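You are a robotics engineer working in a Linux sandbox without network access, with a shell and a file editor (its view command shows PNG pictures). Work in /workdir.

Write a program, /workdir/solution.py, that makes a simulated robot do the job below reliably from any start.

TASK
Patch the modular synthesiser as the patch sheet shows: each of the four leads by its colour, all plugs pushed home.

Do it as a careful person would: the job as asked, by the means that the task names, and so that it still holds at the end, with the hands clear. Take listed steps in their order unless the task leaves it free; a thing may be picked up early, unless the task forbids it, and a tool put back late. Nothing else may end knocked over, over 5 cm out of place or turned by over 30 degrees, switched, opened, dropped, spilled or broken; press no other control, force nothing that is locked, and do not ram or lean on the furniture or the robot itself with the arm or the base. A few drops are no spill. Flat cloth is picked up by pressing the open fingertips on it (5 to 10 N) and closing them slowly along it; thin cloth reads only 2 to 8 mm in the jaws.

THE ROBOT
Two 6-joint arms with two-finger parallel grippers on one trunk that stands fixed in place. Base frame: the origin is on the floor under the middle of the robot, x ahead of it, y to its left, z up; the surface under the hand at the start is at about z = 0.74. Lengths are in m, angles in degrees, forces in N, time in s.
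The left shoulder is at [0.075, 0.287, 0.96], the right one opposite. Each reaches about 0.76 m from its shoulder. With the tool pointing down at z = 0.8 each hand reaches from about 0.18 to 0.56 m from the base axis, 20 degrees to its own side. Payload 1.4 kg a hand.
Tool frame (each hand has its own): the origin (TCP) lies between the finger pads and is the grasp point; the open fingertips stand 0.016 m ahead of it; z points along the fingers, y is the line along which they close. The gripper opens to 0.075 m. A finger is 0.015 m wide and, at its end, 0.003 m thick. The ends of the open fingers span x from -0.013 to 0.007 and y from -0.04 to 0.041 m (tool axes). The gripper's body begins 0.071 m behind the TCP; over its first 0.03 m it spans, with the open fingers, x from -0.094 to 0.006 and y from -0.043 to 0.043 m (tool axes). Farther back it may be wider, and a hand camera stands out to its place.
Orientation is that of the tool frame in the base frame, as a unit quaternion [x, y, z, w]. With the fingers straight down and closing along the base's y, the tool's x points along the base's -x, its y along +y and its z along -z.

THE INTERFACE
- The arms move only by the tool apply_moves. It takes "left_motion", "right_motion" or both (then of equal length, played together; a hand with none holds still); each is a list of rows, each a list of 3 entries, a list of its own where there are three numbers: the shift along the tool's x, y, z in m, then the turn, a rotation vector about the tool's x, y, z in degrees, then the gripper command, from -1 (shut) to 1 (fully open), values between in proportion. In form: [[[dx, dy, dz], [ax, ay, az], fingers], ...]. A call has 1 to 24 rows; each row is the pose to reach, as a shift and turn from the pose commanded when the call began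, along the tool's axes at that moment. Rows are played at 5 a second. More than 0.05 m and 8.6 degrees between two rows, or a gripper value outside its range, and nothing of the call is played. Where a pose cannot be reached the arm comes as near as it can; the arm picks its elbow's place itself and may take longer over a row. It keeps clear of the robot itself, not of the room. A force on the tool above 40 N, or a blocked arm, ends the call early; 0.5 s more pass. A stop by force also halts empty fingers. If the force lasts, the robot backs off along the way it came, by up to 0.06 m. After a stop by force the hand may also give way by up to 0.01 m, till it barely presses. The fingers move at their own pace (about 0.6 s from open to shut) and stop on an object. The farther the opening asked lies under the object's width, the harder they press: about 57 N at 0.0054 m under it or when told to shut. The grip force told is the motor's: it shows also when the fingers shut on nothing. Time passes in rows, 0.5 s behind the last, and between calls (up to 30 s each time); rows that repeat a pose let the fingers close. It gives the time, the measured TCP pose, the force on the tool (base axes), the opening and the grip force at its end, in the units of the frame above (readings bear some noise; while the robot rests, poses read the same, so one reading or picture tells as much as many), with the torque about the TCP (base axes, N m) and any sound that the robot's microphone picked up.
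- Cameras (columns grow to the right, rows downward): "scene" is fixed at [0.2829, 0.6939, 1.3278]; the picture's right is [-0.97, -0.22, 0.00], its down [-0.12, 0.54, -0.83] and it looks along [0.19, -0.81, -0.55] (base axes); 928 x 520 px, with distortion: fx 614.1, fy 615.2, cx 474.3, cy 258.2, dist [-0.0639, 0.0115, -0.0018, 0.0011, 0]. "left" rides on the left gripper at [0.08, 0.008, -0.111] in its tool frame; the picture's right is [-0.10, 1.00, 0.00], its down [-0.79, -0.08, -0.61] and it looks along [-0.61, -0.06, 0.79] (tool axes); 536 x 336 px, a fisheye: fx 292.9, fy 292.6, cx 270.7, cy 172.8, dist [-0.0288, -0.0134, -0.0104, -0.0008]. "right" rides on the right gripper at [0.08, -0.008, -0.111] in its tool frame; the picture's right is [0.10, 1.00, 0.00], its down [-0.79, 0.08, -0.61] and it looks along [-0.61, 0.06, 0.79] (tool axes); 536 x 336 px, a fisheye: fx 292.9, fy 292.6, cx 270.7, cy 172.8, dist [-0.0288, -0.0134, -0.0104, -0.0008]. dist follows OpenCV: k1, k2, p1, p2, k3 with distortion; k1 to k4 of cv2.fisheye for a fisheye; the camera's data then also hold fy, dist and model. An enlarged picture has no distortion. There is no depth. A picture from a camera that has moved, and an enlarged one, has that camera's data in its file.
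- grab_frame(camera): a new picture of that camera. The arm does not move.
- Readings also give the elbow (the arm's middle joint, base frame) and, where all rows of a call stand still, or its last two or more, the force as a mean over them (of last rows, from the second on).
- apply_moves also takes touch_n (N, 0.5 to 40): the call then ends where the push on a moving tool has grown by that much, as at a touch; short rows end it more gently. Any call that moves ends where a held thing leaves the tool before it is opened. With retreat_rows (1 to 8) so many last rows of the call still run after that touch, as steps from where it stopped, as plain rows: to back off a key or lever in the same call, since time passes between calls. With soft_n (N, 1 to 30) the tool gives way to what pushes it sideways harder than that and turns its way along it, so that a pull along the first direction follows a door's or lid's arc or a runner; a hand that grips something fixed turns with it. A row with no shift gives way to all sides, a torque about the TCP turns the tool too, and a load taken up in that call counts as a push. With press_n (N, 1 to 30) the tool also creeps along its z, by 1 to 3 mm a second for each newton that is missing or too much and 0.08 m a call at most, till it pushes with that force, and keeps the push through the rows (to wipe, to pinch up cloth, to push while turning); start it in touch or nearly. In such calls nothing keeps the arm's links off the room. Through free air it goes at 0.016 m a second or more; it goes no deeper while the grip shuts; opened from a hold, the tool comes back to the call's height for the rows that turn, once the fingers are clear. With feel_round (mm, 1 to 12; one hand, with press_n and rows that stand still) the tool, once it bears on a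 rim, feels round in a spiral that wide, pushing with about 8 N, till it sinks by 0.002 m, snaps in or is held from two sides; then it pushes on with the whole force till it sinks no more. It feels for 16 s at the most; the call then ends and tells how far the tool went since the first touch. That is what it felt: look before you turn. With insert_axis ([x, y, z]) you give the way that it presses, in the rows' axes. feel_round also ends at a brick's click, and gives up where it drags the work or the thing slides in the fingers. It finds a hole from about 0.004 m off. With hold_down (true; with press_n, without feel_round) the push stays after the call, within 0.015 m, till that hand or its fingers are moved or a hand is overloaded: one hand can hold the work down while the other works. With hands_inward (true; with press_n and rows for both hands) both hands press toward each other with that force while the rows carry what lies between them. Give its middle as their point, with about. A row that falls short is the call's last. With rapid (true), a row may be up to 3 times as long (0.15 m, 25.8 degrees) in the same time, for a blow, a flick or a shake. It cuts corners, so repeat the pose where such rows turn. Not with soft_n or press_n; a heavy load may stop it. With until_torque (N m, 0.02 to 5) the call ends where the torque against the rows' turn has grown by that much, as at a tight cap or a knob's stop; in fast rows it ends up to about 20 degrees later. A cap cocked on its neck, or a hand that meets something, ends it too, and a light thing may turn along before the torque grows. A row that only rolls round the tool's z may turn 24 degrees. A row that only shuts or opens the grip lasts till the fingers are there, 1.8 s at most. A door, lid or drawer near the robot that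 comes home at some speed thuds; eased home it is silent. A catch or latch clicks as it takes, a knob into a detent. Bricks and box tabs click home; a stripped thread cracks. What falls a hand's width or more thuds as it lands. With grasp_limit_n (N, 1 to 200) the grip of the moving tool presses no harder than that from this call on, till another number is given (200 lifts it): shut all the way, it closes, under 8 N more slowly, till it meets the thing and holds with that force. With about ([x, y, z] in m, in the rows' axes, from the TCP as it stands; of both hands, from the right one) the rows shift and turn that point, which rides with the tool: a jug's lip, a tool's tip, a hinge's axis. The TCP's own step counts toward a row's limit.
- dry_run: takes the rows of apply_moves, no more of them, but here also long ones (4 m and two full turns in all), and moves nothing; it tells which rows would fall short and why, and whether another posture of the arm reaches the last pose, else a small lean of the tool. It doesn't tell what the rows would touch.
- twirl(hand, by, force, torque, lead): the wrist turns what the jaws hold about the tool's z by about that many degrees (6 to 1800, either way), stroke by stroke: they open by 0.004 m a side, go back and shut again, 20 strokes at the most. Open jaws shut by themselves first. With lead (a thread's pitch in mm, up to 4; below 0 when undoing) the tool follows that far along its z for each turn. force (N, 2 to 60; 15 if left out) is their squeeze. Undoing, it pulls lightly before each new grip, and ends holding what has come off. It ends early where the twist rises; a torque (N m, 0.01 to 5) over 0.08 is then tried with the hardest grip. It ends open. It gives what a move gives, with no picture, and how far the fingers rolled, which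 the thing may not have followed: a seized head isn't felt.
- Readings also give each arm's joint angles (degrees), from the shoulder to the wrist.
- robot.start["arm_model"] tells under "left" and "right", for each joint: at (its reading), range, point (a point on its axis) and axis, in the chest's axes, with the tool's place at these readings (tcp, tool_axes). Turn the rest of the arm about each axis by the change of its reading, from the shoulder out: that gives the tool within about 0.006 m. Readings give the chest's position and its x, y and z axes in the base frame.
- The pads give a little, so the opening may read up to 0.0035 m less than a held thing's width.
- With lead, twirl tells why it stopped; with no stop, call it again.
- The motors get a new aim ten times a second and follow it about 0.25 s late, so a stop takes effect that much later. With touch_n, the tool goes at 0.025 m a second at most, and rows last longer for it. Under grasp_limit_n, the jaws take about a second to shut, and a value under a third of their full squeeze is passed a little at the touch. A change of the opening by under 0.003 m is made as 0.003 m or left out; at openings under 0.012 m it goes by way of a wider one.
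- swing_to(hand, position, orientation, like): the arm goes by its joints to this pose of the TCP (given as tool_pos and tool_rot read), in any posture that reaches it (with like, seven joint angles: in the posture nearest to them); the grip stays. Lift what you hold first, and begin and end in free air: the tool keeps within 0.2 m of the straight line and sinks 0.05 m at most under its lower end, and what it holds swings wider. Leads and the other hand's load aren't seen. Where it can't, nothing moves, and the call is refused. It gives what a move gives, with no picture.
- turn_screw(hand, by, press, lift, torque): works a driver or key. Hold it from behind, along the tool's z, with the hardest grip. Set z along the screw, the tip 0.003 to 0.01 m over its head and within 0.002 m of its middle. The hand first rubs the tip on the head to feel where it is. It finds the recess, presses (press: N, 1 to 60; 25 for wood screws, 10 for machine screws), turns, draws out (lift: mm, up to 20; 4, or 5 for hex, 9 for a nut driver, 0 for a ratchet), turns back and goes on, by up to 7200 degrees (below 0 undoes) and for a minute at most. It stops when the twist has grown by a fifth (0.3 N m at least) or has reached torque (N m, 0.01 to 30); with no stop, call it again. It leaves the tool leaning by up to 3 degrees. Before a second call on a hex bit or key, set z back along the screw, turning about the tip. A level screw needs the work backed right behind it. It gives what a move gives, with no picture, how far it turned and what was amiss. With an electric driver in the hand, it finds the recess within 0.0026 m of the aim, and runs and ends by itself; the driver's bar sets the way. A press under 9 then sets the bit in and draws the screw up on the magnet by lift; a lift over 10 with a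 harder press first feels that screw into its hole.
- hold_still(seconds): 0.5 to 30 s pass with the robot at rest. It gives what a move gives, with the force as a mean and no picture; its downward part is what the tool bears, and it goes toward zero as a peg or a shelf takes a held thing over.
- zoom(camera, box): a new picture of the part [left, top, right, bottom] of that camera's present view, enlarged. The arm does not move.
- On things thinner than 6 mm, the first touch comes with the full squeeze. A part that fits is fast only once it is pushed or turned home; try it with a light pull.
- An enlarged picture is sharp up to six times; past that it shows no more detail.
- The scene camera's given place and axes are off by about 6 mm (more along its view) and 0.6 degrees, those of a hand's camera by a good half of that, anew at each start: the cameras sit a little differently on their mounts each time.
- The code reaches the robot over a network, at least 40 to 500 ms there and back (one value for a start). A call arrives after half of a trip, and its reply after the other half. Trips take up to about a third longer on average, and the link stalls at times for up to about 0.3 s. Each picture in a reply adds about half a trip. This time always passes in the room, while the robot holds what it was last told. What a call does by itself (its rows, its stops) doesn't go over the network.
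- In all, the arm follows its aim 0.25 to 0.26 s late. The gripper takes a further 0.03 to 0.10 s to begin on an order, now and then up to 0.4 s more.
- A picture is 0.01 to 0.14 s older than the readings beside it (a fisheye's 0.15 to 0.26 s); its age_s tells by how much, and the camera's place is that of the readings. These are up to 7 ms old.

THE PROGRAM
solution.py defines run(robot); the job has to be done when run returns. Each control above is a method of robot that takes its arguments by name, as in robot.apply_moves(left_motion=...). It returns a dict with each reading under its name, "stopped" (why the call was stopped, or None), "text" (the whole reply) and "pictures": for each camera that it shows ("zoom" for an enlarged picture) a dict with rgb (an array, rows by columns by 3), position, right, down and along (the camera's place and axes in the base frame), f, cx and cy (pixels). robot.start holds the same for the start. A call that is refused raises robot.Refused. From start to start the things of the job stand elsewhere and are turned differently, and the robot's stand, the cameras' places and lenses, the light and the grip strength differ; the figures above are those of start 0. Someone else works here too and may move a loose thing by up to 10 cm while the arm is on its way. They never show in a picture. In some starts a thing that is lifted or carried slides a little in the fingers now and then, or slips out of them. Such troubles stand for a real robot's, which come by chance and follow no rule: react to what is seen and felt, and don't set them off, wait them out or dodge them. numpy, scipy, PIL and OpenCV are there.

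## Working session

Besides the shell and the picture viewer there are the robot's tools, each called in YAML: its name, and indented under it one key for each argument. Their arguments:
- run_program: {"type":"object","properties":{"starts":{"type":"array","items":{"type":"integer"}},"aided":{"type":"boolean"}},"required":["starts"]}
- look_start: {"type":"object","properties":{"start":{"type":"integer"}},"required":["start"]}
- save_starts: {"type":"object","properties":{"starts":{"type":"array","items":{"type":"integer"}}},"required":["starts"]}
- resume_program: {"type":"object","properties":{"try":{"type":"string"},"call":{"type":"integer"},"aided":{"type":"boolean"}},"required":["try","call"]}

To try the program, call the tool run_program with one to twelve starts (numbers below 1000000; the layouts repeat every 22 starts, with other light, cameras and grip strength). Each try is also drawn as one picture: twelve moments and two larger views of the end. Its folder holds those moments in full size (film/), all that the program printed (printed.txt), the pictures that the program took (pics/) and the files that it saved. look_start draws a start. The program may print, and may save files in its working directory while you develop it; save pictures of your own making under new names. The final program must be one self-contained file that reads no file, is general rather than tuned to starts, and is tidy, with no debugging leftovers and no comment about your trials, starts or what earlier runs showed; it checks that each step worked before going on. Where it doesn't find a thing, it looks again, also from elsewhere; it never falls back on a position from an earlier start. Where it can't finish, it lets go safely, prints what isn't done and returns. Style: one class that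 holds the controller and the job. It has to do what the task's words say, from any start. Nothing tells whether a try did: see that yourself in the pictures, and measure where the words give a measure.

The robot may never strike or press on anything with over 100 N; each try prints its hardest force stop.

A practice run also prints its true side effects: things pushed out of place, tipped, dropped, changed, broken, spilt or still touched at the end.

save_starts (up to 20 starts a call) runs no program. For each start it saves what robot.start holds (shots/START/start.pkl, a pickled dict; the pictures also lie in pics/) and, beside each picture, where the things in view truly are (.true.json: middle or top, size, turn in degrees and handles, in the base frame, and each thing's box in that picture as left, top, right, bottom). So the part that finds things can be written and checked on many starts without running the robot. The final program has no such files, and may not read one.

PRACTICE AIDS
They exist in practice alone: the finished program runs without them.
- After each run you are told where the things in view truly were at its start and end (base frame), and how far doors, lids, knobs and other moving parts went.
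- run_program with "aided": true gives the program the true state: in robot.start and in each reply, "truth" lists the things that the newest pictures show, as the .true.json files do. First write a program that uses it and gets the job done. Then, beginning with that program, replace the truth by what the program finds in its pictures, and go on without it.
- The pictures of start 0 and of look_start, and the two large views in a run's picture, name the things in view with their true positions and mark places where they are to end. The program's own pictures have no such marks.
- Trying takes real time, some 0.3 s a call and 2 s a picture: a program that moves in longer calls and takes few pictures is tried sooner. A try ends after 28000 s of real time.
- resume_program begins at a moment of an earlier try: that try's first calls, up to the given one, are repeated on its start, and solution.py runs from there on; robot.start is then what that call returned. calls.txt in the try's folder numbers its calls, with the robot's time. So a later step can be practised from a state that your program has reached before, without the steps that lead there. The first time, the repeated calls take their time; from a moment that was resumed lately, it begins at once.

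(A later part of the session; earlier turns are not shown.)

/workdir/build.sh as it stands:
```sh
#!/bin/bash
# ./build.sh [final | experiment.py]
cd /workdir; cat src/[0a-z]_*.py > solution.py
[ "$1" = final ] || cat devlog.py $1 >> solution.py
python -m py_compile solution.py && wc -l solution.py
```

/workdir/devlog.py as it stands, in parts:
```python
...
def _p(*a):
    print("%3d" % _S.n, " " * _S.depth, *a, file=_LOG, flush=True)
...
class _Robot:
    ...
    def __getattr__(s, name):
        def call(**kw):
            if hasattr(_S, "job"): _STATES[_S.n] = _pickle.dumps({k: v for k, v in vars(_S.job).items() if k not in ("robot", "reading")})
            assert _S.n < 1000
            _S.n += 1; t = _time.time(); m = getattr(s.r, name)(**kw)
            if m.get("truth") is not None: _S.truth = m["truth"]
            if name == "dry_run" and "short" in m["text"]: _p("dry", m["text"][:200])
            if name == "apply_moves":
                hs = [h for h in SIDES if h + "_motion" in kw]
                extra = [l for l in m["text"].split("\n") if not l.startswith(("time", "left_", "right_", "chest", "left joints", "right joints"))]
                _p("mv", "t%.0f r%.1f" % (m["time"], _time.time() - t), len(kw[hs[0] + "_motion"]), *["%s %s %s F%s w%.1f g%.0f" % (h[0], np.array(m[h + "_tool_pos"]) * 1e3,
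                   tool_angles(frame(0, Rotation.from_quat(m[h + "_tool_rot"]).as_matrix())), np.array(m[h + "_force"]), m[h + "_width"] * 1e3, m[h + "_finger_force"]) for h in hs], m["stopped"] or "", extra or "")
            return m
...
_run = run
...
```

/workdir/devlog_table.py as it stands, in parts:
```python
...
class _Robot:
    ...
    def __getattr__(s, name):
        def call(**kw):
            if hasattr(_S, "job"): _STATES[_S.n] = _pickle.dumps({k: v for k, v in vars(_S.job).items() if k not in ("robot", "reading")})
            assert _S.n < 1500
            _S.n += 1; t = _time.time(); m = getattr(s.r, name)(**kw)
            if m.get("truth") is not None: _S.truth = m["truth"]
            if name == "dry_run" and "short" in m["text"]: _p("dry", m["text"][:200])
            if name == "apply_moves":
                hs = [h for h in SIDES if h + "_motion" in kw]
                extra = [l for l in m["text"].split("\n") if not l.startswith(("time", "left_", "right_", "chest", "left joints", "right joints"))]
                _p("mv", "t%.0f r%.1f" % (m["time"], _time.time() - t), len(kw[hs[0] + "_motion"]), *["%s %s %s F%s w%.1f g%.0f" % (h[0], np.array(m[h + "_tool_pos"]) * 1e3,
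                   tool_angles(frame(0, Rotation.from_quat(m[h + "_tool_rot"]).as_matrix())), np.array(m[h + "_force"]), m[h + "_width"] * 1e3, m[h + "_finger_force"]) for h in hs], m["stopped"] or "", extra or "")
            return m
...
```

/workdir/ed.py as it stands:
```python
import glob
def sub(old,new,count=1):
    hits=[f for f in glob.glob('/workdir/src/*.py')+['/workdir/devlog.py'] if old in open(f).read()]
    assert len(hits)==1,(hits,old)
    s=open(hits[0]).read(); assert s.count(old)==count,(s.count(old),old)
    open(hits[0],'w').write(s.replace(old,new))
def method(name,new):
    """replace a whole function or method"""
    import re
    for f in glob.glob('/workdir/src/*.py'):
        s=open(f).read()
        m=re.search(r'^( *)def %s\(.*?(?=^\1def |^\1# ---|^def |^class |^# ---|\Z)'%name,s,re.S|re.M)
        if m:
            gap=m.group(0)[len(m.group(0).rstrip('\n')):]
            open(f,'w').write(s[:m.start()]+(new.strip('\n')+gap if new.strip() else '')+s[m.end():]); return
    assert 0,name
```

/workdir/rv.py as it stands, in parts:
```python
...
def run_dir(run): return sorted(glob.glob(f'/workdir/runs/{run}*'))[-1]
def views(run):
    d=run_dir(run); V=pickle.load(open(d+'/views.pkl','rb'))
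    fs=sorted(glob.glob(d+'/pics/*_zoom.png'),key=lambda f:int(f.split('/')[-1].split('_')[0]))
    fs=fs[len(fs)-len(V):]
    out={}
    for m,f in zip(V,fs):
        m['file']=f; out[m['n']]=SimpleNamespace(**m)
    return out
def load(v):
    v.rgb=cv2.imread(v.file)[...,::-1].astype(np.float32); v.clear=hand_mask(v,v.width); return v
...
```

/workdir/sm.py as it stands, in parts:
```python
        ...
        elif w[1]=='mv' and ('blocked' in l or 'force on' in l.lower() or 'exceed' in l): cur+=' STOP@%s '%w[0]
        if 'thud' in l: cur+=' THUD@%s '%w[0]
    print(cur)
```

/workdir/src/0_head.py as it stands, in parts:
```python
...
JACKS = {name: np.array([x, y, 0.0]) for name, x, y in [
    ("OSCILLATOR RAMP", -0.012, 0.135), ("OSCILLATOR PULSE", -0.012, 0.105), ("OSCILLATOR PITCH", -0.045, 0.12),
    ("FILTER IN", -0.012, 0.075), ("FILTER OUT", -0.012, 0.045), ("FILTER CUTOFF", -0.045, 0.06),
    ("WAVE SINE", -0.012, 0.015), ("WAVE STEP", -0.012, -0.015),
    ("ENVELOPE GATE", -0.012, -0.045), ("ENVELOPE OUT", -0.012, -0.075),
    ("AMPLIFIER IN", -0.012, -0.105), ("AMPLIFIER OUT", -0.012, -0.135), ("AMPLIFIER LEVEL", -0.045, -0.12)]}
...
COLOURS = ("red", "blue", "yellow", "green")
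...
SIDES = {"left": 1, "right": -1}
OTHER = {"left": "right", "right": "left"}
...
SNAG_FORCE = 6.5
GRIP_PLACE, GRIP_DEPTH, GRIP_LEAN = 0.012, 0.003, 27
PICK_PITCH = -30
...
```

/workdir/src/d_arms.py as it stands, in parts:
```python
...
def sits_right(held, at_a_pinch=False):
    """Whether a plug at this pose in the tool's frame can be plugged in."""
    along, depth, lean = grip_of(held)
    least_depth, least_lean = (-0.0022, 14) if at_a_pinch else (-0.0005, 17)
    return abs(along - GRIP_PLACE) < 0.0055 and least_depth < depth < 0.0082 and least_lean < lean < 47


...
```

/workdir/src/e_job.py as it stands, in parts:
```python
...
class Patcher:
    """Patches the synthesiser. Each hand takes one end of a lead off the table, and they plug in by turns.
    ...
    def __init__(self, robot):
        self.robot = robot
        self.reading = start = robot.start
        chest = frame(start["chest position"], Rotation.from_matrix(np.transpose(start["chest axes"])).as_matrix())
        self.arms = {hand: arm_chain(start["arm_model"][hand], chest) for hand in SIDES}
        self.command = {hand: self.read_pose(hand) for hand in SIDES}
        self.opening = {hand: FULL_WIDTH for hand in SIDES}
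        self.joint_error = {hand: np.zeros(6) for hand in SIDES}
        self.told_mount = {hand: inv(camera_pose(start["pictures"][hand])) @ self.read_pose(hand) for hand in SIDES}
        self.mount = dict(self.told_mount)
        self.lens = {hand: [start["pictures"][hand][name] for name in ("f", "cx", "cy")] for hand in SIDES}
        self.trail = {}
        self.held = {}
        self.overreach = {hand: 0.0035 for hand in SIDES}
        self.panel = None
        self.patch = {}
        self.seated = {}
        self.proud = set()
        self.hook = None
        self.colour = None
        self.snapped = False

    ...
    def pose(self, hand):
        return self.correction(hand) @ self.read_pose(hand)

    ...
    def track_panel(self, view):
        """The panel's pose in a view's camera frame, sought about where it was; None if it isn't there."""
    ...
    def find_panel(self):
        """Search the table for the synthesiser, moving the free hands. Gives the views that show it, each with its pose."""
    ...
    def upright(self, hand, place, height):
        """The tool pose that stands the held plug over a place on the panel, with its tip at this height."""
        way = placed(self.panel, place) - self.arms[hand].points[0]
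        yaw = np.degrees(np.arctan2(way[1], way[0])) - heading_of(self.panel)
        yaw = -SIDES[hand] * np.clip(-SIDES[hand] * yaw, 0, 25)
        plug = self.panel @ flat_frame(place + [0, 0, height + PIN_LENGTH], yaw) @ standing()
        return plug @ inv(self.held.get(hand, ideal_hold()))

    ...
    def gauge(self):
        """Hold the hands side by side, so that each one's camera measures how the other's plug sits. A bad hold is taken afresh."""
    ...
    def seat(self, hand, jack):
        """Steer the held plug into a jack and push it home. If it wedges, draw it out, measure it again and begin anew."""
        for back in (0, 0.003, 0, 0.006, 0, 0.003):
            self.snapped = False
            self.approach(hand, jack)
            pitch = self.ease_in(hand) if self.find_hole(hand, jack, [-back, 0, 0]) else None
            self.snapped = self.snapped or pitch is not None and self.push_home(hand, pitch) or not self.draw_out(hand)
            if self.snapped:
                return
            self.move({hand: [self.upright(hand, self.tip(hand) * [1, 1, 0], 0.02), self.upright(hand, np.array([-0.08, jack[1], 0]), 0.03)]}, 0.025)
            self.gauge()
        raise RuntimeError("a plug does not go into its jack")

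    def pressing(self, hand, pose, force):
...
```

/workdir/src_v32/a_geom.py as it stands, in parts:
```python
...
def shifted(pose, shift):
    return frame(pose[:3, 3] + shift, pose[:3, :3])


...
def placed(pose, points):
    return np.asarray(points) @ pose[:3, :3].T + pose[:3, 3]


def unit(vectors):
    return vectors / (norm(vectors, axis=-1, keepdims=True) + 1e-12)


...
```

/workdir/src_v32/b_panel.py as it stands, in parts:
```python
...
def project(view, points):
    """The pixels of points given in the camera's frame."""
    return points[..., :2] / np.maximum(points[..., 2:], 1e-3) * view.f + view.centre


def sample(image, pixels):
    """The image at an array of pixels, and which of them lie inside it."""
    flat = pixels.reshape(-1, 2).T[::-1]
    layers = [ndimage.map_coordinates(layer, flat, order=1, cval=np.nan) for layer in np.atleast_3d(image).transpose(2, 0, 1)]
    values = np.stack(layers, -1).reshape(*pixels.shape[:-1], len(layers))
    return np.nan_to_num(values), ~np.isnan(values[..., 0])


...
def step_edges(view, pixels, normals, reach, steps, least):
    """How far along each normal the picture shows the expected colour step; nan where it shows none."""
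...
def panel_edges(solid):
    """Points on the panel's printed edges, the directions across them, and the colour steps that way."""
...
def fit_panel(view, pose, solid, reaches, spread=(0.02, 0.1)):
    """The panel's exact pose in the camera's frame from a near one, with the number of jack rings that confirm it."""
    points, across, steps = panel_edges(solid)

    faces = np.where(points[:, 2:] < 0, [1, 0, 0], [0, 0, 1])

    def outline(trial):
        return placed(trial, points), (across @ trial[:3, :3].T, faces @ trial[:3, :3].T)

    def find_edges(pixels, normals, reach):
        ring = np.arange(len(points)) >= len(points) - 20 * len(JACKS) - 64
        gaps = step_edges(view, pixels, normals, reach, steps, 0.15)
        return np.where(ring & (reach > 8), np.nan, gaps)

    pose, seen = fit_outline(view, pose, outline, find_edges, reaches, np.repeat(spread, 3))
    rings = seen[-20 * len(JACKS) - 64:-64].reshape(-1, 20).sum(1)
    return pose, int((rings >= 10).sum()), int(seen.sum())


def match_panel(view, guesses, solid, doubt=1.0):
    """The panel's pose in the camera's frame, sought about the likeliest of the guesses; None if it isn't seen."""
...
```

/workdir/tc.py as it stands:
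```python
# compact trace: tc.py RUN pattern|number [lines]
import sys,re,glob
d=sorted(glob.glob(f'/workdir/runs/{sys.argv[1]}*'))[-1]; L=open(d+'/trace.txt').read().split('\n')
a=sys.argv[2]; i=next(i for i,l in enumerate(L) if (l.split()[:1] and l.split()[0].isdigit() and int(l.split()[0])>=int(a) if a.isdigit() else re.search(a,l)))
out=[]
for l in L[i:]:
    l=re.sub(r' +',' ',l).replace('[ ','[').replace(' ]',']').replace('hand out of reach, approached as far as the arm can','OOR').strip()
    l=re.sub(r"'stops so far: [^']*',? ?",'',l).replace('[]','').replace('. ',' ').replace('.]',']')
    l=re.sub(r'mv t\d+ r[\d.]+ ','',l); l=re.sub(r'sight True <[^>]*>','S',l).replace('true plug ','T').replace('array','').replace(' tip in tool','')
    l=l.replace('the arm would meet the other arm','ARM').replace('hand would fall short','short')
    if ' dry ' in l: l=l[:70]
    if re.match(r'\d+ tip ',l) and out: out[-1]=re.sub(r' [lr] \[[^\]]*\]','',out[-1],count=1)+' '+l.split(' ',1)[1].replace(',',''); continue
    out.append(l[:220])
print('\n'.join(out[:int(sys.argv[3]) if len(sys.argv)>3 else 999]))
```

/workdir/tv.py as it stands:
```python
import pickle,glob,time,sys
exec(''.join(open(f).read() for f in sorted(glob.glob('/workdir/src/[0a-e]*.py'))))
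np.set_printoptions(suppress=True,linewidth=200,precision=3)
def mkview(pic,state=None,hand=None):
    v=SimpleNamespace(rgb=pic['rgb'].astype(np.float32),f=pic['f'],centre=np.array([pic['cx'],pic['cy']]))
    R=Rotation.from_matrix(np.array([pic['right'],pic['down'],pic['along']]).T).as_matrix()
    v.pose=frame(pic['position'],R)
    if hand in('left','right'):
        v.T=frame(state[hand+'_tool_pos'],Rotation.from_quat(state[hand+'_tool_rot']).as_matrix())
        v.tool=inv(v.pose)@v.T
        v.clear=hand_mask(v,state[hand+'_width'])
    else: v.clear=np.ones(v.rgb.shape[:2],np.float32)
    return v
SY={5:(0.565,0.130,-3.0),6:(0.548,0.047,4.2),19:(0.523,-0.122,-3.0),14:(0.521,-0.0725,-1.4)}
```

```bash
cd /workdir && cat > t50.py <<'EOF'
# border points confirmed for right and wrong locks
exec(open('rv.py').read().split("if __name__")[0])
points, across, steps = panel_edges(True)
def borders(v,p):
    px=project(v,placed(p,points[:128])); out=project(v,placed(p,points[:128]+1e-4*across[:128]))-px
    al=project(v,placed(p,points[:128]+[1e-4,0,0]))-px; nr=unit(al[:,::-1]*[1,-1]); nr*=np.sign((nr*out).sum(1,keepdims=True))
    g=step_edges(v,px,nr,2,steps[:128],0.15); return int((np.abs(np.nan_to_num(g,nan=9))<1).sum()), int((sample(v.clear,px)[0][:,0]>0.5).sum())
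for run in sys.argv[2:]:
    V=views(run); L=open(run_dir(run)+'/trace.txt').read().split('\n')
    ns=[int(L[i+1].split()[0]) for i,l in enumerate(L[:-2]) if ' mv ' in l and 'sight True' in L[i+1]]
    if sys.argv[1]=='ok':
        out=[]
        for n in ns:
            v=load(V[n]); j=Patcher.__new__(Patcher); j.panel=v.panel; out.append('%d/%d'%borders(v,j.track_panel(v)))
        print(run,*out,flush=True); continue
    for n in ns[::2]:
        v=load(V[n]); j=Patcher.__new__(Patcher); j.panel=v.panel; p0=j.track_panel(v); true=v.pose@p0; out=['%d/%d'%borders(v,p0)]
        for sh in ([0,0.03],[0,-0.03],[0,0.06],[0,-0.06],[0.033,0.015],[0.033,-0.015],[0,0.09],[0,-0.09],[0.06,0.05]):
            j.panel=shifted(v.panel,[*sh,0]); p=j.track_panel(v)
            if p is None: continue
            near=placed(inv(true),(v.pose@inv(v.tool)@inv(np.eye(4)))[:3,3]*0+placed(v.pose@v.tool,[0,0,0.04]))*[1,1,0]
            e=norm(placed(v.pose@p,near)-placed(true,near))
            if e>0.003: out.append('%.0f(%d/%d)'%(e*1e3,*borders(v,p)))
        print(run,n,*out,flush=True)
EOF
(python t50.py ok 035_start220 035_start225 035_start229 035_start223 > /tmp/a.txt &) ; python t50.py bad 035_start222 035_start230; sleep 5; cat /tmp/a.txt
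```

```text
035_start222 110 64/64 30(3/64) 5(38/64) 13(32/64)
035_start222 240 114/121 32(51/122)
035_start222 351 88/96
035_start222 461 64/64 30(0/64)
035_start230 99 64/64 30(6/64)
035_start230 214 113/120 29(3/94) 9(72/121)
035_start230 292 91/106 51(50/122) 21(61/107) 13(61/99)
035_start230 418 103/123
035_start230 530 71/102 108(31/128)
035_start220 64/64 59/71 112/122 81/99 87/96 109/125 64/64 64/64 76/109
035_start225 63/64 47/48 96/106 104/109 83/102 88/96 100/114 64/64 76/107
035_start229 64/64 57/74 112/121 77/86 88/96 109/126 64/64 63/87
035_start223 64/64 57/69 110/120 83/99 89/96 104/123 64/64 74/107
```

```bash
cd /workdir && cat > /tmp/p.py <<'EOF'
from ed import *
sub('''    rings = seen[-20 * len(JACKS) - 64:-64].reshape(-1, 20).sum(1)
    return pose, int((rings >= 10).sum()), int(seen.sum())
''','''    rings = seen[-20 * len(JACKS) - 64:-64].reshape(-1, 20).sum(1)
    borders_in_sight = np.sum(sample(view.clear, project(view, placed(pose, points[:128])))[0] > 0.5)
    _B.append(seen[:128].sum() / max(borders_in_sight, 1))
    return pose, np.sum(rings >= 10) * (seen[:128].sum() >= 0.55 * borders_in_sight), seen.sum()
''')
sub("GRIP_PLACE, GRIP_DEPTH, GRIP_LEAN = 0.012, 0.003, 27","GRIP_PLACE, GRIP_DEPTH, GRIP_LEAN = 0.012, 0.0035, 27")
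sub("least_depth < depth < 0.0082","least_depth < depth < 0.009")
sub("self.overreach = {hand: 0.0035 for hand in SIDES}","self.overreach = {hand: 0.004 for hand in SIDES}")
EOF
PYTHONPATH=. python /tmp/p.py && cat > t51.py <<'EOF'
# regression of panel sightings
exec(open('rv.py').read().split("if __name__")[0])
_B=[]
for run in sys.argv[1:]:
    V=views(run); L=open(run_dir(run)+'/trace.txt').read().split('\n'); out=[]
    ns=[int(l.split()[0]) for l in L if 'sight True' in l]
    end=int([l for l in L if 'explain' in l][0].split()[0]); P=V[min(n for n in V if n>end)].panel
    cal=[n for n in V if n<=end][-8:]
    fp=[k for l in L if '< find_panel' in l for k in (int(l.split()[0])-1,int(l.split()[0]))][2:]
    for tag,group in (('cal',cal),('near',ns),('wide',fp)):
        r=[]
        for n in group:
            v=load(V[n]); j=Patcher.__new__(Patcher); j.panel=v.panel
            p=j.track_panel(v); 
            if p is None: r.append('None@%d'%n)
            else: fit_panel(v,p,True,(3,2)); r.append(_B[-1])
        out.append('%s min %.2f %s'%(tag,min(x for x in r if not isinstance(x,str)),[x for x in r if isinstance(x,str)] or ''))
    print(run,*out,flush=True)
EOF
(python t51.py 035_start220 035_start222 035_start223 035_start225 032_start139 032_start145 > /tmp/a.txt 2>&1 &) ; python t51.py 035_start226 035_start228 035_start229 035_start230 032_start133 032_start136; sleep 15; cat /tmp/a.txt
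```

```text
035_start226 cal min 0.94  near min 0.70  wide min 0.81 
035_start228 cal min 0.92  near min 0.70  wide min 0.83 
035_start229 cal min 0.91  near min 0.72  wide min 0.80 
035_start230 cal min 0.92  near min 0.66  wide min 0.83 
032_start133 cal min 0.94  near min 0.75  wide min 0.87 
032_start136 cal min 0.93  near min 0.70  wide min 0.82 
035_start220 cal min 0.90  near min 0.70  wide min 0.84 
035_start222 cal min 0.94  near min 0.68  wide min 0.84 
035_start223 cal min 0.93  near min 0.69  wide min 0.80 
035_start225 cal min 0.92  near min 0.69  wide min 0.83 
032_start139 cal min 0.94  near min 0.66  wide min 0.77 
032_start145 cal min 0.93  near min 0.68  wide min 0.84 
```

```bash
cd /workdir && cat > /tmp/p.py <<'EOF'
from ed import *
sub("    _B.append(seen[:128].sum() / max(borders_in_sight, 1))\n","")
sub("""self.upright(hand, np.array([-0.08, jack[1], 0]), 0.03)]}, 0.025)
            self.gauge()
""","""self.upright(hand, np.array([-0.08, jack[1], 0]), 0.03)]}, 0.025)
            self.gauge()
            self.find_panel()
""")
sub("assert _S.n < 1000","assert _S.n < 1500")
EOF
PYTHONPATH=. python /tmp/p.py && cat > x7.py <<'EOF'

# recovery practice: let go of a plug on purpose, or spoil the panel's pose
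def experiment(robot):
    rng = np.random.default_rng(int(abs(robot.start["left_tool_pos"][0] * 1e4 + robot.start["right_tool_pos"][1] * 1e6)))
    kinds = list(rng.permutation(["hoist", "catch", "gauge", "first", "waiting", "panel"])[:2]) + list(rng.permutation(["tether", "tether2", "catch", "panel2"])[:2])
    plan = dict(zip(rng.permutation(COLOURS), kinds)); print({str(k): str(v) for k, v in plan.items()})
    def drop(j, hand):
        _p("INJECT drop", hand, plan.pop(j.colour))
        robot.apply_moves(**{hand + "_motion": [[[0, 0, 0], [0, 0, 0], g] for g in (-0.1, -0.1, -0.1, -0.1, -0.1, -1, -1, -1, -1)]})
    def spoil(j):
        a = rng.uniform(0, 2 * np.pi); s = rng.uniform(0.03, 0.1) * np.array([0.4 * np.cos(a), np.sin(a), 0]); s[0] = -abs(s[0])
        _p("INJECT panel", plan.pop(j.colour), s * 1e3); j.panel = shifted(j.panel, s)
    def before(name, act):
        f = getattr(Patcher, name)
        def g(j, *a, **k):
            act(j, plan.get(j.colour), *a); return f(j, *a, **k)
        setattr(Patcher, name, g)
    level = rng.uniform(0.82, 1.0)
    before("send", lambda j, k, *a: k == "hoist" and len(j.held) == 1 and j.pose(*j.held)[2, 3] > level and drop(j, *j.held))
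    before("close_in", lambda j, k, hand, *a: k == "catch" and drop(j, OTHER[hand]))
    before("measure_lean", lambda j, k, hand, *a: k == "gauge" and drop(j, str(rng.choice(list(SIDES)))))
    before("aim", lambda j, k, hand, *a: (k == "first" and len(j.held) == 2 or k == "tether2" and len(j.held) == 1) and drop(j, hand))
    before("push_home", lambda j, k, hand, *a: k == "waiting" and len(j.held) == 2 and drop(j, OTHER[hand]))
    before("approach", lambda j, k, hand, *a: k == "tether" and len(j.held) == 1 and drop(j, hand)
           or (k == "panel" and len(j.held) == 2 or k == "panel2" and len(j.held) == 1) and spoil(j))
    _run(robot)
EOF
./build.sh x7.py; sed -i "s/        if 'thud' in l: cur+=/        if 'INJECT' in l: cur+=' {%s} '%' '.join(w[2:5])\n        if '> unplug' in l: cur+='UNPLUG@%s '%w[0]\n        if '> lay_down' in l and '> take_lead' not in l: cur+='LAY '\n        if 'thud' in l: cur+=/" sm.py; python sm.py 035_start223 | cut -c1-150
```

```text
1813 solution.py
035_start223
 R@20 lB cr | r@73 t h1 e0 n2 16/0 ok . g-0.1 | l@98 t h1 e0 n2 16/0 ok . g-0.1 LAY 
 B@132 rB cl cr!@205  | l@229 t h1 e0 n1 12/0 ok . g-0.0 | r@249 t h1 e0 n2 16/0 ok . g-0.1 LAY 
 Y@277 rB cl cr | r@353 t h1 e0 n2 16/0 ok . g-0.2 | l@376 t h1 e0 n1 12/0 ok . g0.1 LAY 
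 G@401 lB cr | l@455 t h1 e0 n2 16/0 ok . g-0.1 | r@478 t h1 e0 n1 12/0 ok . g-0.1 LAY 
```

run_program:
  starts: [231,232,234,235,236,237]
  aided: true

```text
start 231: the program ran to its end; ended at 1318 s after 1122 calls; force stops 0; side effects: none; picture: runs/036_start231/film.png
truly, at the start (base frame, m): red synthesiser lead middle [0.445, 0.02, 0.743]; red patch plug middle [0.365, 0.07, 0.745], turned -109.0 degrees; red patch plug middle [0.351, 0.028, 0.745], turned -109.0 degrees; yellow synthesiser lead middle [0.531, -0.384, 0.743]; yellow patch plug middle [0.441, -0.354, 0.745], turned -95.0 degrees; yellow patch plug middle [0.438, -0.398, 0.745], turned -95.0 degrees; green synthesiser lead middle [0.489, 0.137, 0.743]; green patch plug middle [0.422, 0.166, 0.745], turned -89.0 degrees; green patch plug middle [0.423, 0.122, 0.745], turned -89.0 degrees; blue synthesiser lead middle [0.415, -0.067, 0.743]; blue patch plug middle [0.326, -0.039, 0.745], turned -94.0 degrees; blue patch plug middle [0.323, -0.083, 0.745], turned -94.0 degrees; amplifier knob middle [0.559, -0.138, 0.805], turned to 0.0 degrees (shut -135.0, open 135.0); envelope knob middle [0.561, -0.078, 0.805], turned to 0.0 degrees (shut -135.0, open 135.0); wave knob middle [0.563, -0.018, 0.805], turned to 0.0 degrees (shut -135.0, open 135.0); modular synthesiser middle [0.541, -0.018, 0.77], turned -92.0 degrees
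truly, at the end (base frame, m): red synthesiser lead middle [0.571, 0.066, 0.864]; red patch plug middle [0.533, 0.059, 0.808], turned -40.0 degrees; red patch plug middle [0.536, 0.119, 0.808], turned -146.0 degrees; yellow synthesiser lead middle [0.542, 0.033, 0.879]; yellow patch plug middle [0.529, -0.001, 0.808], turned 41.0 degrees; yellow patch plug middle [0.499, 0.046, 0.808], turned -132.0 degrees; green synthesiser lead middle [0.523, -0.13, 0.873]; green patch plug middle [0.489, -0.134, 0.808], turned 156.0 degrees; green patch plug middle [0.524, -0.091, 0.808], turned -5.0 degrees; blue synthesiser lead middle [0.549, -0.034, 0.877]; blue patch plug middle [0.523, -0.121, 0.808], turned -16.0 degrees; blue patch plug middle [0.531, 0.029, 0.808], turned 55.0 degrees; amplifier knob middle [0.556, -0.138, 0.805], turned to 0.0 degrees (shut -135.0, open 135.0); envelope knob middle [0.559, -0.078, 0.805], turned to 0.0 degrees (shut -135.0, open 135.0); oscillator knob middle [0.569, 0.102, 0.805], turned to 0.0 degrees (shut -135.0, open 135.0); filter knob middle [0.566, 0.042, 0.805], turned to 0.0 degrees (shut -135.0, open 135.0)
truly, parts that move: amplifier knob turns from -135 (shut) to 135 (open) degrees: 0 at the start, 0 to 0 on the way, 0 at the end; envelope knob turns from -135 (shut) to 135 (open) degrees: 0 at the start, 0 to 0 on the way, 0 at the end; wave knob turns from -135 (shut) to 135 (open) degrees: 0 at the start, 0 to 0 on the way, 0 at the end; oscillator knob turns from -135 (shut) to 135 (open) degrees: 0 at the start, 0 to 0 on the way, 0 at the end; filter knob turns from -135 (shut) to 135 (open) degrees: 0 at the start, 0 to 0 on the way, 0 at the end
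{'red': 'gauge', 'blue': 'catch', 'green': 'panel2', 'yellow': 'tether'}
Trouble with the red lead: the plug slipped out of the right hand.
Trouble with the blue lead: the plug slipped out of the right hand.
Trouble with the yellow lead: the plug slipped out of the left hand.
Trouble with the yellow lead: the lead is caught under the synthesiser.
calls 1122 real 2769

start 232: the program ran to its end; ended at 954 s after 874 calls; force stops 1, the hardest at 42 N; side effects: none; picture: runs/036_start232/film.png
truly, at the start (base frame, m): red synthesiser lead middle [0.492, 0.181, 0.743]; red patch plug middle [0.409, 0.226, 0.745], turned -107.0 degrees; red patch plug middle [0.398, 0.184, 0.745], turned -105.0 degrees; yellow synthesiser lead middle [0.437, -0.179, 0.743]; yellow patch plug middle [0.356, -0.13, 0.745], turned -108.0 degrees; yellow patch plug middle [0.343, -0.172, 0.745], turned -108.0 degrees; green synthesiser lead middle [0.52, 0.259, 0.743]; green patch plug middle [0.453, 0.321, 0.745], turned -125.0 degrees; green patch plug middle [0.427, 0.285, 0.745], turned -125.0 degrees; blue synthesiser lead middle [0.391, 0.02, 0.743]; blue patch plug middle [0.312, 0.071, 0.745], turned -110.0 degrees; blue patch plug middle [0.298, 0.03, 0.745], turned -110.0 degrees; amplifier knob middle [0.583, -0.044, 0.805], turned to -0.0 degrees (shut -135.0, open 135.0); envelope knob middle [0.586, 0.016, 0.805], turned to -0.0 degrees (shut -135.0, open 135.0); modular synthesiser middle [0.567, 0.077, 0.77], turned -93.0 degrees; wave knob middle [0.589, 0.076, 0.805], turned to -0.0 degrees (shut -135.0, open 135.0)
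truly, at the end (base frame, m): red synthesiser lead middle [0.599, 0.194, 0.845]; red patch plug middle [0.563, 0.212, 0.808], turned -33.0 degrees; red patch plug middle [0.559, 0.152, 0.808], turned 131.0 degrees; yellow synthesiser lead middle [0.572, 0.137, 0.883]; yellow patch plug middle [0.526, 0.139, 0.808], turned -50.0 degrees; yellow patch plug middle [0.556, 0.092, 0.808], turned 2.0 degrees; green synthesiser lead middle [0.555, -0.042, 0.881]; green patch plug middle [0.516, -0.041, 0.808], turned -136.0 degrees; green patch plug middle [0.551, 0.003, 0.808], turned 137.0 degrees; blue synthesiser lead middle [0.59, 0.041, 0.844]; blue patch plug middle [0.55, -0.027, 0.808], turned -177.0 degrees; blue patch plug middle [0.558, 0.122, 0.808], turned -58.0 degrees; oscillator knob middle [0.596, 0.195, 0.805], turned to 0.0 degrees (shut -135.0, open 135.0); filter knob middle [0.593, 0.135, 0.805], turned to -0.0 degrees (shut -135.0, open 135.0); wave knob middle [0.589, 0.076, 0.805], turned to -0.0 degrees (shut -135.0, open 135.0); modular synthesiser middle [0.567, 0.077, 0.77], turned -93.0 degrees
truly, parts that move: amplifier knob turns from -135 (shut) to 135 (open) degrees: -0 at the start, -0 to -0 on the way, 0 at the end; envelope knob turns from -135 (shut) to 135 (open) degrees: -0 at the start, -0 to -0 on the way, -0 at the end; wave knob turns from -135 (shut) to 135 (open) degrees: -0 at the start, -0 to -0 on the way, -0 at the end; filter knob turns from -135 (shut) to 135 (open) degrees: 0 at the start, 0 to 0 on the way, -0 at the end; oscillator knob turns from -135 (shut) to 135 (open) degrees: -0 at the start, -0 to -0 on the way, 0 at the end
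{'red': 'first', 'blue': 'gauge', 'yellow': 'catch', 'green': 'panel2'}
Trouble with the red lead: the plug slipped out of the right hand.
Trouble with the blue lead: the plug slipped out of the left hand.
Trouble with the yellow lead: the plug slipped out of the right hand.
calls 874 real 1963

start 234: the program ran to its end; ended at 9 s after 9 calls; force stops 0; side effects: none; picture: runs/036_start234/film.png
truly, at the start (base frame, m): red synthesiser lead middle [0.482, 0.02, 0.742]; red patch plug middle [0.398, 0.062, 0.745], turned -103.0 degrees; red patch plug middle [0.388, 0.019, 0.745], turned -103.0 degrees; yellow synthesiser lead middle [0.377, -0.285, 0.743]; yellow patch plug middle [0.29, -0.251, 0.745], turned -98.0 degrees; yellow patch plug middle [0.283, -0.294, 0.745], turned -98.0 degrees; green synthesiser lead middle [0.388, 0.121, 0.743]; green patch plug middle [0.331, 0.196, 0.745], turned -129.0 degrees; green patch plug middle [0.304, 0.162, 0.745], turned -129.0 degrees; blue synthesiser lead middle [0.422, -0.144, 0.743]; blue patch plug middle [0.328, -0.138, 0.745], turned -80.0 degrees; blue patch plug middle [0.336, -0.182, 0.745], turned -80.0 degrees; amplifier knob middle [0.54, -0.192, 0.805], turned to -0.0 degrees (shut -135.0, open 135.0); envelope knob middle [0.541, -0.132, 0.805], turned to -0.0 degrees (shut -135.0, open 135.0); wave knob middle [0.543, -0.073, 0.805], turned to -0.0 degrees (shut -135.0, open 135.0); modular synthesiser middle [0.521, -0.072, 0.77], turned -91.0 degrees
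truly, at the end (base frame, m): red synthesiser lead middle [0.482, 0.02, 0.742]; red patch plug middle [0.398, 0.062, 0.745], turned -103.0 degrees; red patch plug middle [0.388, 0.019, 0.745], turned -103.0 degrees; yellow synthesiser lead middle [0.377, -0.285, 0.743]; yellow patch plug middle [0.29, -0.251, 0.745], turned -98.0 degrees; yellow patch plug middle [0.283, -0.294, 0.745], turned -98.0 degrees; green synthesiser lead middle [0.388, 0.121, 0.743]; green patch plug middle [0.331, 0.196, 0.745], turned -129.0 degrees; green patch plug middle [0.304, 0.162, 0.745], turned -129.0 degrees; blue synthesiser lead middle [0.422, -0.144, 0.743]; blue patch plug middle [0.328, -0.138, 0.745], turned -80.0 degrees; blue patch plug middle [0.336, -0.182, 0.745], turned -80.0 degrees; amplifier knob middle [0.54, -0.192, 0.805], turned to -0.0 degrees (shut -135.0, open 135.0); envelope knob middle [0.541, -0.132, 0.805], turned to -0.0 degrees (shut -135.0, open 135.0); wave knob middle [0.543, -0.073, 0.805], turned to -0.0 degrees (shut -135.0, open 135.0); oscillator knob middle [0.546, 0.047, 0.805], turned to -0.0 degrees (shut -135.0, open 135.0)
truly, parts that move: amplifier knob turns from -135 (shut) to 135 (open) degrees: -0 at the start, -0 to -0 on the way, -0 at the end; envelope knob turns from -135 (shut) to 135 (open) degrees: -0 at the start, -0 to -0 on the way, -0 at the end; wave knob turns from -135 (shut) to 135 (open) degrees: -0 at the start, -0 to -0 on the way, -0 at the end; oscillator knob turns from -135 (shut) to 135 (open) degrees: -0 at the start, -0 to -0 on the way, -0 at the end
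{'yellow': 'panel', 'blue': 'hoist', 'green': 'catch', 'red': 'tether'}
Stopping: a camera does not show its fingertips.
Not done: the red lead has 2 of its plugs still loose.
Not done: the blue lead has 2 of its plugs still loose.
Not done: the yellow lead has 2 of its plugs still loose.
Not done: the green lead has 2 of its plugs still loose.
calls 9 real 12

start 235: the program ran to its end; ended at 1667 s after 1408 calls; force stops 0; side effects: none; picture: runs/036_start235/film.png
truly, at the start (base frame, m): red synthesiser lead middle [0.408, 0.079, 0.743]; red patch plug middle [0.314, 0.067, 0.745], turned -69.0 degrees; red patch plug middle [0.33, 0.026, 0.745], turned -69.0 degrees; yellow synthesiser lead middle [0.434, -0.288, 0.743]; yellow patch plug middle [0.371, -0.218, 0.745], turned -125.0 degrees; yellow patch plug middle [0.346, -0.254, 0.745], turned -125.0 degrees; green synthesiser lead middle [0.475, 0.213, 0.743]; green patch plug middle [0.406, 0.276, 0.745], turned -118.0 degrees; green patch plug middle [0.385, 0.238, 0.745], turned -118.0 degrees; blue synthesiser lead middle [0.385, -0.048, 0.743]; blue patch plug middle [0.296, -0.018, 0.745], turned -95.0 degrees; blue patch plug middle [0.292, -0.062, 0.745], turned -95.0 degrees; envelope knob middle [0.578, -0.099, 0.805], turned to -0.0 degrees (shut -135.0, open 135.0); amplifier knob middle [0.581, -0.159, 0.805], turned to -0.0 degrees (shut -135.0, open 135.0); oscillator knob middle [0.57, 0.08, 0.805], turned to -0.0 degrees (shut -135.0, open 135.0); wave knob middle [0.576, -0.04, 0.805], turned to -0.0 degrees (shut -135.0, open 135.0)
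truly, at the end (base frame, m): red synthesiser lead middle [0.578, 0.072, 0.87]; red patch plug middle [0.533, 0.094, 0.808], turned -104.0 degrees; red patch plug middle [0.536, 0.034, 0.808], turned 49.0 degrees; yellow synthesiser lead middle [0.538, 0.031, 0.845]; yellow patch plug middle [0.539, -0.026, 0.808], turned -27.0 degrees; yellow patch plug middle [0.504, 0.017, 0.808], turned 9.0 degrees; green synthesiser lead middle [0.528, -0.145, 0.834]; green patch plug middle [0.513, -0.163, 0.808], turned 17.0 degrees; green patch plug middle [0.544, -0.116, 0.808], turned 47.0 degrees; blue synthesiser lead middle [0.563, -0.124, 0.803]; blue patch plug middle [0.508, -0.072, 0.804], turned -93.0 degrees; blue patch plug middle [0.551, -0.037, 0.804], turned -180.0 degrees; amplifier knob middle [0.58, -0.159, 0.805], turned to -0.0 degrees (shut -135.0, open 135.0); oscillator knob middle [0.568, 0.08, 0.805], turned to -0.0 degrees (shut -135.0, open 135.0); envelope knob middle [0.577, -0.099, 0.805], turned to -0.0 degrees (shut -135.0, open 135.0); wave knob middle [0.574, -0.04, 0.805], turned to -0.0 degrees (shut -135.0, open 135.0)
truly, parts that move: envelope knob turns from -135 (shut) to 135 (open) degrees: -0 at the start, -0 to -0 on the way, -0 at the end; amplifier knob turns from -135 (shut) to 135 (open) degrees: -0 at the start, -0 to -0 on the way, -0 at the end; oscillator knob turns from -135 (shut) to 135 (open) degrees: -0 at the start, -0 to -0 on the way, -0 at the end; wave knob turns from -135 (shut) to 135 (open) degrees: -0 at the start, -0 to -0 on the way, -0 at the end; filter knob turns from -135 (shut) to 135 (open) degrees: -0 at the start, -0 to -0 on the way, -0 at the end
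{'green': 'gauge', 'yellow': 'first', 'red': 'panel2', 'blue': 'tether'}
Trouble with the blue lead: the plug slipped out of the right hand.
Trouble with the blue lead: a plug does not come out of its jack.
Trouble with the blue lead: a plug in the panel cannot be gripped.
Trouble with the blue lead: a plug in the panel cannot be gripped.
Trouble with the blue lead: a plug in the panel cannot be gripped.
Trouble with the blue lead: a plug in the panel cannot be gripped.
Trouble with the blue lead: a plug in the panel cannot be gripped.
Trouble with the blue lead: a plug in the panel cannot be gripped.
Trouble with the green lead: the plug slipped out of the right hand.
Trouble with the green lead: the lead is caught under the synthesiser.
Trouble with the blue lead: no hand got hold of a blue plug.
Trouble with the blue lead: no hand got hold of a blue plug.
Trouble with the blue lead: no hand got hold of a blue plug.
Trouble with the blue lead: no hand got hold of a blue plug.
Trouble with the blue lead: no hand got hold of a blue plug.
Trouble with the blue lead: no hand got hold of a blue plug.
Trouble with the blue lead: no hand got hold of a blue plug.
Trouble with the blue lead: no hand got hold of a blue plug.
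Not done: the blue lead has 2 of its plugs still loose.
calls 1408 real 2831

start 236: the program ran to its end; ended at 904 s after 732 calls; force stops 0; side effects: none; picture: runs/036_start236/film.png
truly, at the start (base frame, m): red synthesiser lead middle [0.439, 0.041, 0.743]; red patch plug middle [0.354, 0.081, 0.745], turned -102.0 degrees; red patch plug middle [0.345, 0.038, 0.745], turned -102.0 degrees; yellow synthesiser lead middle [0.49, -0.265, 0.743]; yellow patch plug middle [0.399, -0.239, 0.745], turned -92.0 degrees; yellow patch plug middle [0.397, -0.283, 0.745], turned -92.0 degrees; green synthesiser lead middle [0.397, 0.251, 0.743]; green patch plug middle [0.303, 0.25, 0.745], turned -75.0 degrees; green patch plug middle [0.314, 0.207, 0.745], turned -75.0 degrees; blue synthesiser lead middle [0.467, -0.136, 0.743]; blue patch plug middle [0.381, -0.095, 0.745], turned -103.0 degrees; blue patch plug middle [0.375, -0.138, 0.745], turned -102.0 degrees; oscillator knob middle [0.565, 0.143, 0.805], turned to -0.0 degrees (shut -135.0, open 135.0); filter knob middle [0.573, 0.084, 0.805], turned to -0.0 degrees (shut -135.0, open 135.0); amplifier knob middle [0.597, -0.094, 0.805], turned to -0.0 degrees (shut -135.0, open 135.0); envelope knob middle [0.589, -0.035, 0.805], turned to -0.0 degrees (shut -135.0, open 135.0)
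truly, at the end (base frame, m): red synthesiser lead middle [0.575, 0.122, 0.853]; red patch plug middle [0.527, 0.154, 0.808], turned 69.0 degrees; red patch plug middle [0.535, 0.094, 0.808], turned -85.0 degrees; yellow synthesiser lead middle [0.564, 0.074, 0.854]; yellow patch plug middle [0.504, 0.075, 0.808], turned 122.0 degrees; yellow patch plug middle [0.543, 0.035, 0.808], turned -3.0 degrees; green synthesiser lead middle [0.576, -0.085, 0.879]; green patch plug middle [0.528, -0.104, 0.808], turned -180.0 degrees; green patch plug middle [0.555, -0.055, 0.808], turned -40.0 degrees; blue synthesiser lead middle [0.583, 0.004, 0.848]; blue patch plug middle [0.558, -0.084, 0.808], turned -85.0 degrees; blue patch plug middle [0.539, 0.064, 0.808], turned 69.0 degrees; oscillator knob middle [0.563, 0.143, 0.805], turned to -0.0 degrees (shut -135.0, open 135.0); filter knob middle [0.571, 0.084, 0.805], turned to -0.0 degrees (shut -135.0, open 135.0); amplifier knob middle [0.594, -0.095, 0.805], turned to -0.0 degrees (shut -135.0, open 135.0); wave knob middle [0.579, 0.024, 0.805], turned to -0.0 degrees (shut -135.0, open 135.0)
truly, parts that move: oscillator knob turns from -135 (shut) to 135 (open) degrees: -0 at the start, -0 to -0 on the way, -0 at the end; filter knob turns from -135 (shut) to 135 (open) degrees: -0 at the start, -0 to -0 on the way, -0 at the end; amplifier knob turns from -135 (shut) to 135 (open) degrees: -0 at the start, -0 to -0 on the way, -0 at the end; envelope knob turns from -135 (shut) to 135 (open) degrees: -0 at the start, -0 to -0 on the way, -0 at the end; wave knob turns from -135 (shut) to 135 (open) degrees: -0 at the start, -0 to -0 on the way, -0 at the end
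{'red': 'catch', 'green': 'gauge', 'blue': 'panel2', 'yellow': 'catch'}
Trouble with the red lead: the plug slipped out of the left hand.
Trouble with the yellow lead: the plug slipped out of the right hand.
Trouble with the green lead: the plug slipped out of the left hand.
calls 732 real 1742

start 237: the program ran to its end; ended at 1013 s after 850 calls; force stops 0; side effects: none; picture: runs/036_start237/film.png
truly, at the start (base frame, m): red synthesiser lead middle [0.4, -0.034, 0.743]; red patch plug middle [0.313, 0.002, 0.745], turned -99.0 degrees; red patch plug middle [0.307, -0.042, 0.745], turned -99.0 degrees; yellow synthesiser lead middle [0.418, -0.269, 0.743]; yellow patch plug middle [0.334, -0.226, 0.745], turned -104.0 degrees; yellow patch plug middle [0.324, -0.268, 0.745], turned -104.0 degrees; green synthesiser lead middle [0.331, 0.064, 0.743]; green patch plug middle [0.241, 0.093, 0.745], turned -94.0 degrees; green patch plug middle [0.238, 0.049, 0.745], turned -94.0 degrees; blue synthesiser lead middle [0.473, -0.179, 0.743]; blue patch plug middle [0.395, -0.135, 0.745], turned -114.0 degrees; blue patch plug middle [0.377, -0.175, 0.745], turned -114.0 degrees; amplifier knob middle [0.541, -0.207, 0.805], turned to -0.0 degrees (shut -135.0, open 135.0); oscillator knob middle [0.566, 0.032, 0.805], turned to -0.0 degrees (shut -135.0, open 135.0); filter knob middle [0.56, -0.028, 0.805], turned to -0.0 degrees (shut -135.0, open 135.0); envelope knob middle [0.548, -0.147, 0.805], turned to -0.0 degrees (shut -135.0, open 135.0)
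truly, at the end (base frame, m): red synthesiser lead middle [0.562, 0.023, 0.832]; red patch plug middle [0.532, 0.05, 0.808], turned 31.0 degrees; red patch plug middle [0.526, -0.009, 0.808], turned -96.0 degrees; yellow synthesiser lead middle [0.527, -0.033, 0.889]; yellow patch plug middle [0.52, -0.069, 0.808], turned 1.0 degrees; yellow patch plug middle [0.492, -0.021, 0.808], turned -8.0 degrees; green synthesiser lead middle [0.531, -0.193, 0.845]; green patch plug middle [0.511, -0.159, 0.808], turned -121.0 degrees; green patch plug middle [0.474, -0.2, 0.808], turned 126.0 degrees; blue synthesiser lead middle [0.514, -0.113, 0.834]; blue patch plug middle [0.509, -0.188, 0.808], turned -72.0 degrees; blue patch plug middle [0.523, -0.039, 0.808], turned -100.0 degrees; amplifier knob middle [0.541, -0.207, 0.805], turned to -0.0 degrees (shut -135.0, open 135.0); envelope knob middle [0.547, -0.147, 0.805], turned to -0.0 degrees (shut -135.0, open 135.0); wave knob middle [0.553, -0.087, 0.805], turned to -0.0 degrees (shut -135.0, open 135.0); modular synthesiser middle [0.531, -0.085, 0.77], turned -96.0 degrees
truly, parts that move: amplifier knob turns from -135 (shut) to 135 (open) degrees: -0 at the start, -0 to -0 on the way, -0 at the end; oscillator knob turns from -135 (shut) to 135 (open) degrees: -0 at the start, -0 to 0.1 on the way, 0.1 at the end; filter knob turns from -135 (shut) to 135 (open) degrees: -0 at the start, -0 to -0 on the way, -0 at the end; envelope knob turns from -135 (shut) to 135 (open) degrees: -0 at the start, -0 to -0 on the way, -0 at the end; wave knob turns from -135 (shut) to 135 (open) degrees: -0 at the start, -0 to -0 on the way, -0 at the end
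{'yellow': 'panel', 'green': 'hoist', 'red': 'tether2', 'blue': 'panel2'}
Trouble with the red lead: the plug slipped out of the left hand.
Trouble with the yellow lead: no hand got hold of a yellow plug.
Trouble with the green lead: the plug slipped out of the left hand.
calls 850 real 1925
```

```bash
cd /workdir && python tc.py 036_start234 0 20 | cut -c1-170; python rv.py 036_start234 3 400 0-9
```

```text
0 > calibrate_cameras
1 5 l [301 160.7 972.5] [0.2 -9.4 0.1] F[-0.5 -0.6 0.4] w75.0 g0 r [301.3 -159.7 971] [0.2 -9.3 -0.1] F[0.4 -0.9 -1.2] w75.0 g0
4 4 l [301 100 922.2] [-0.2 -9.6 -0] F[1.4 -0.6 0] w75.0 g0 r [299.7 -100.6 920.6] [0.1 -9.9 -0.2] F[-0.1 0.2 0.3] w75.0 g0
6 4 l [330.6 200.5 920.5] [10.1 -14.4 0.2] F[0.4 0 0.7] w75.0 g0 r [330.3 -199.8 921] [-10.1 -14.8 0.1] F[-1.1 -0.1 0.6] w75.0 g0
8 12 l [379.6 200.5 1029.6] [0.3 59.7 -0] F[0.7 -0.7 0.7] w75.0 g0 r [380.6 -199.7 1030.1] [-0.2 59.6 -0.2] F[1.6 0.8 0.9] w75.0 g0
9 ! calibrate_cameras RuntimeError('a camera does not show its fingertips')

[2, 3, 5, 7, 9]
```

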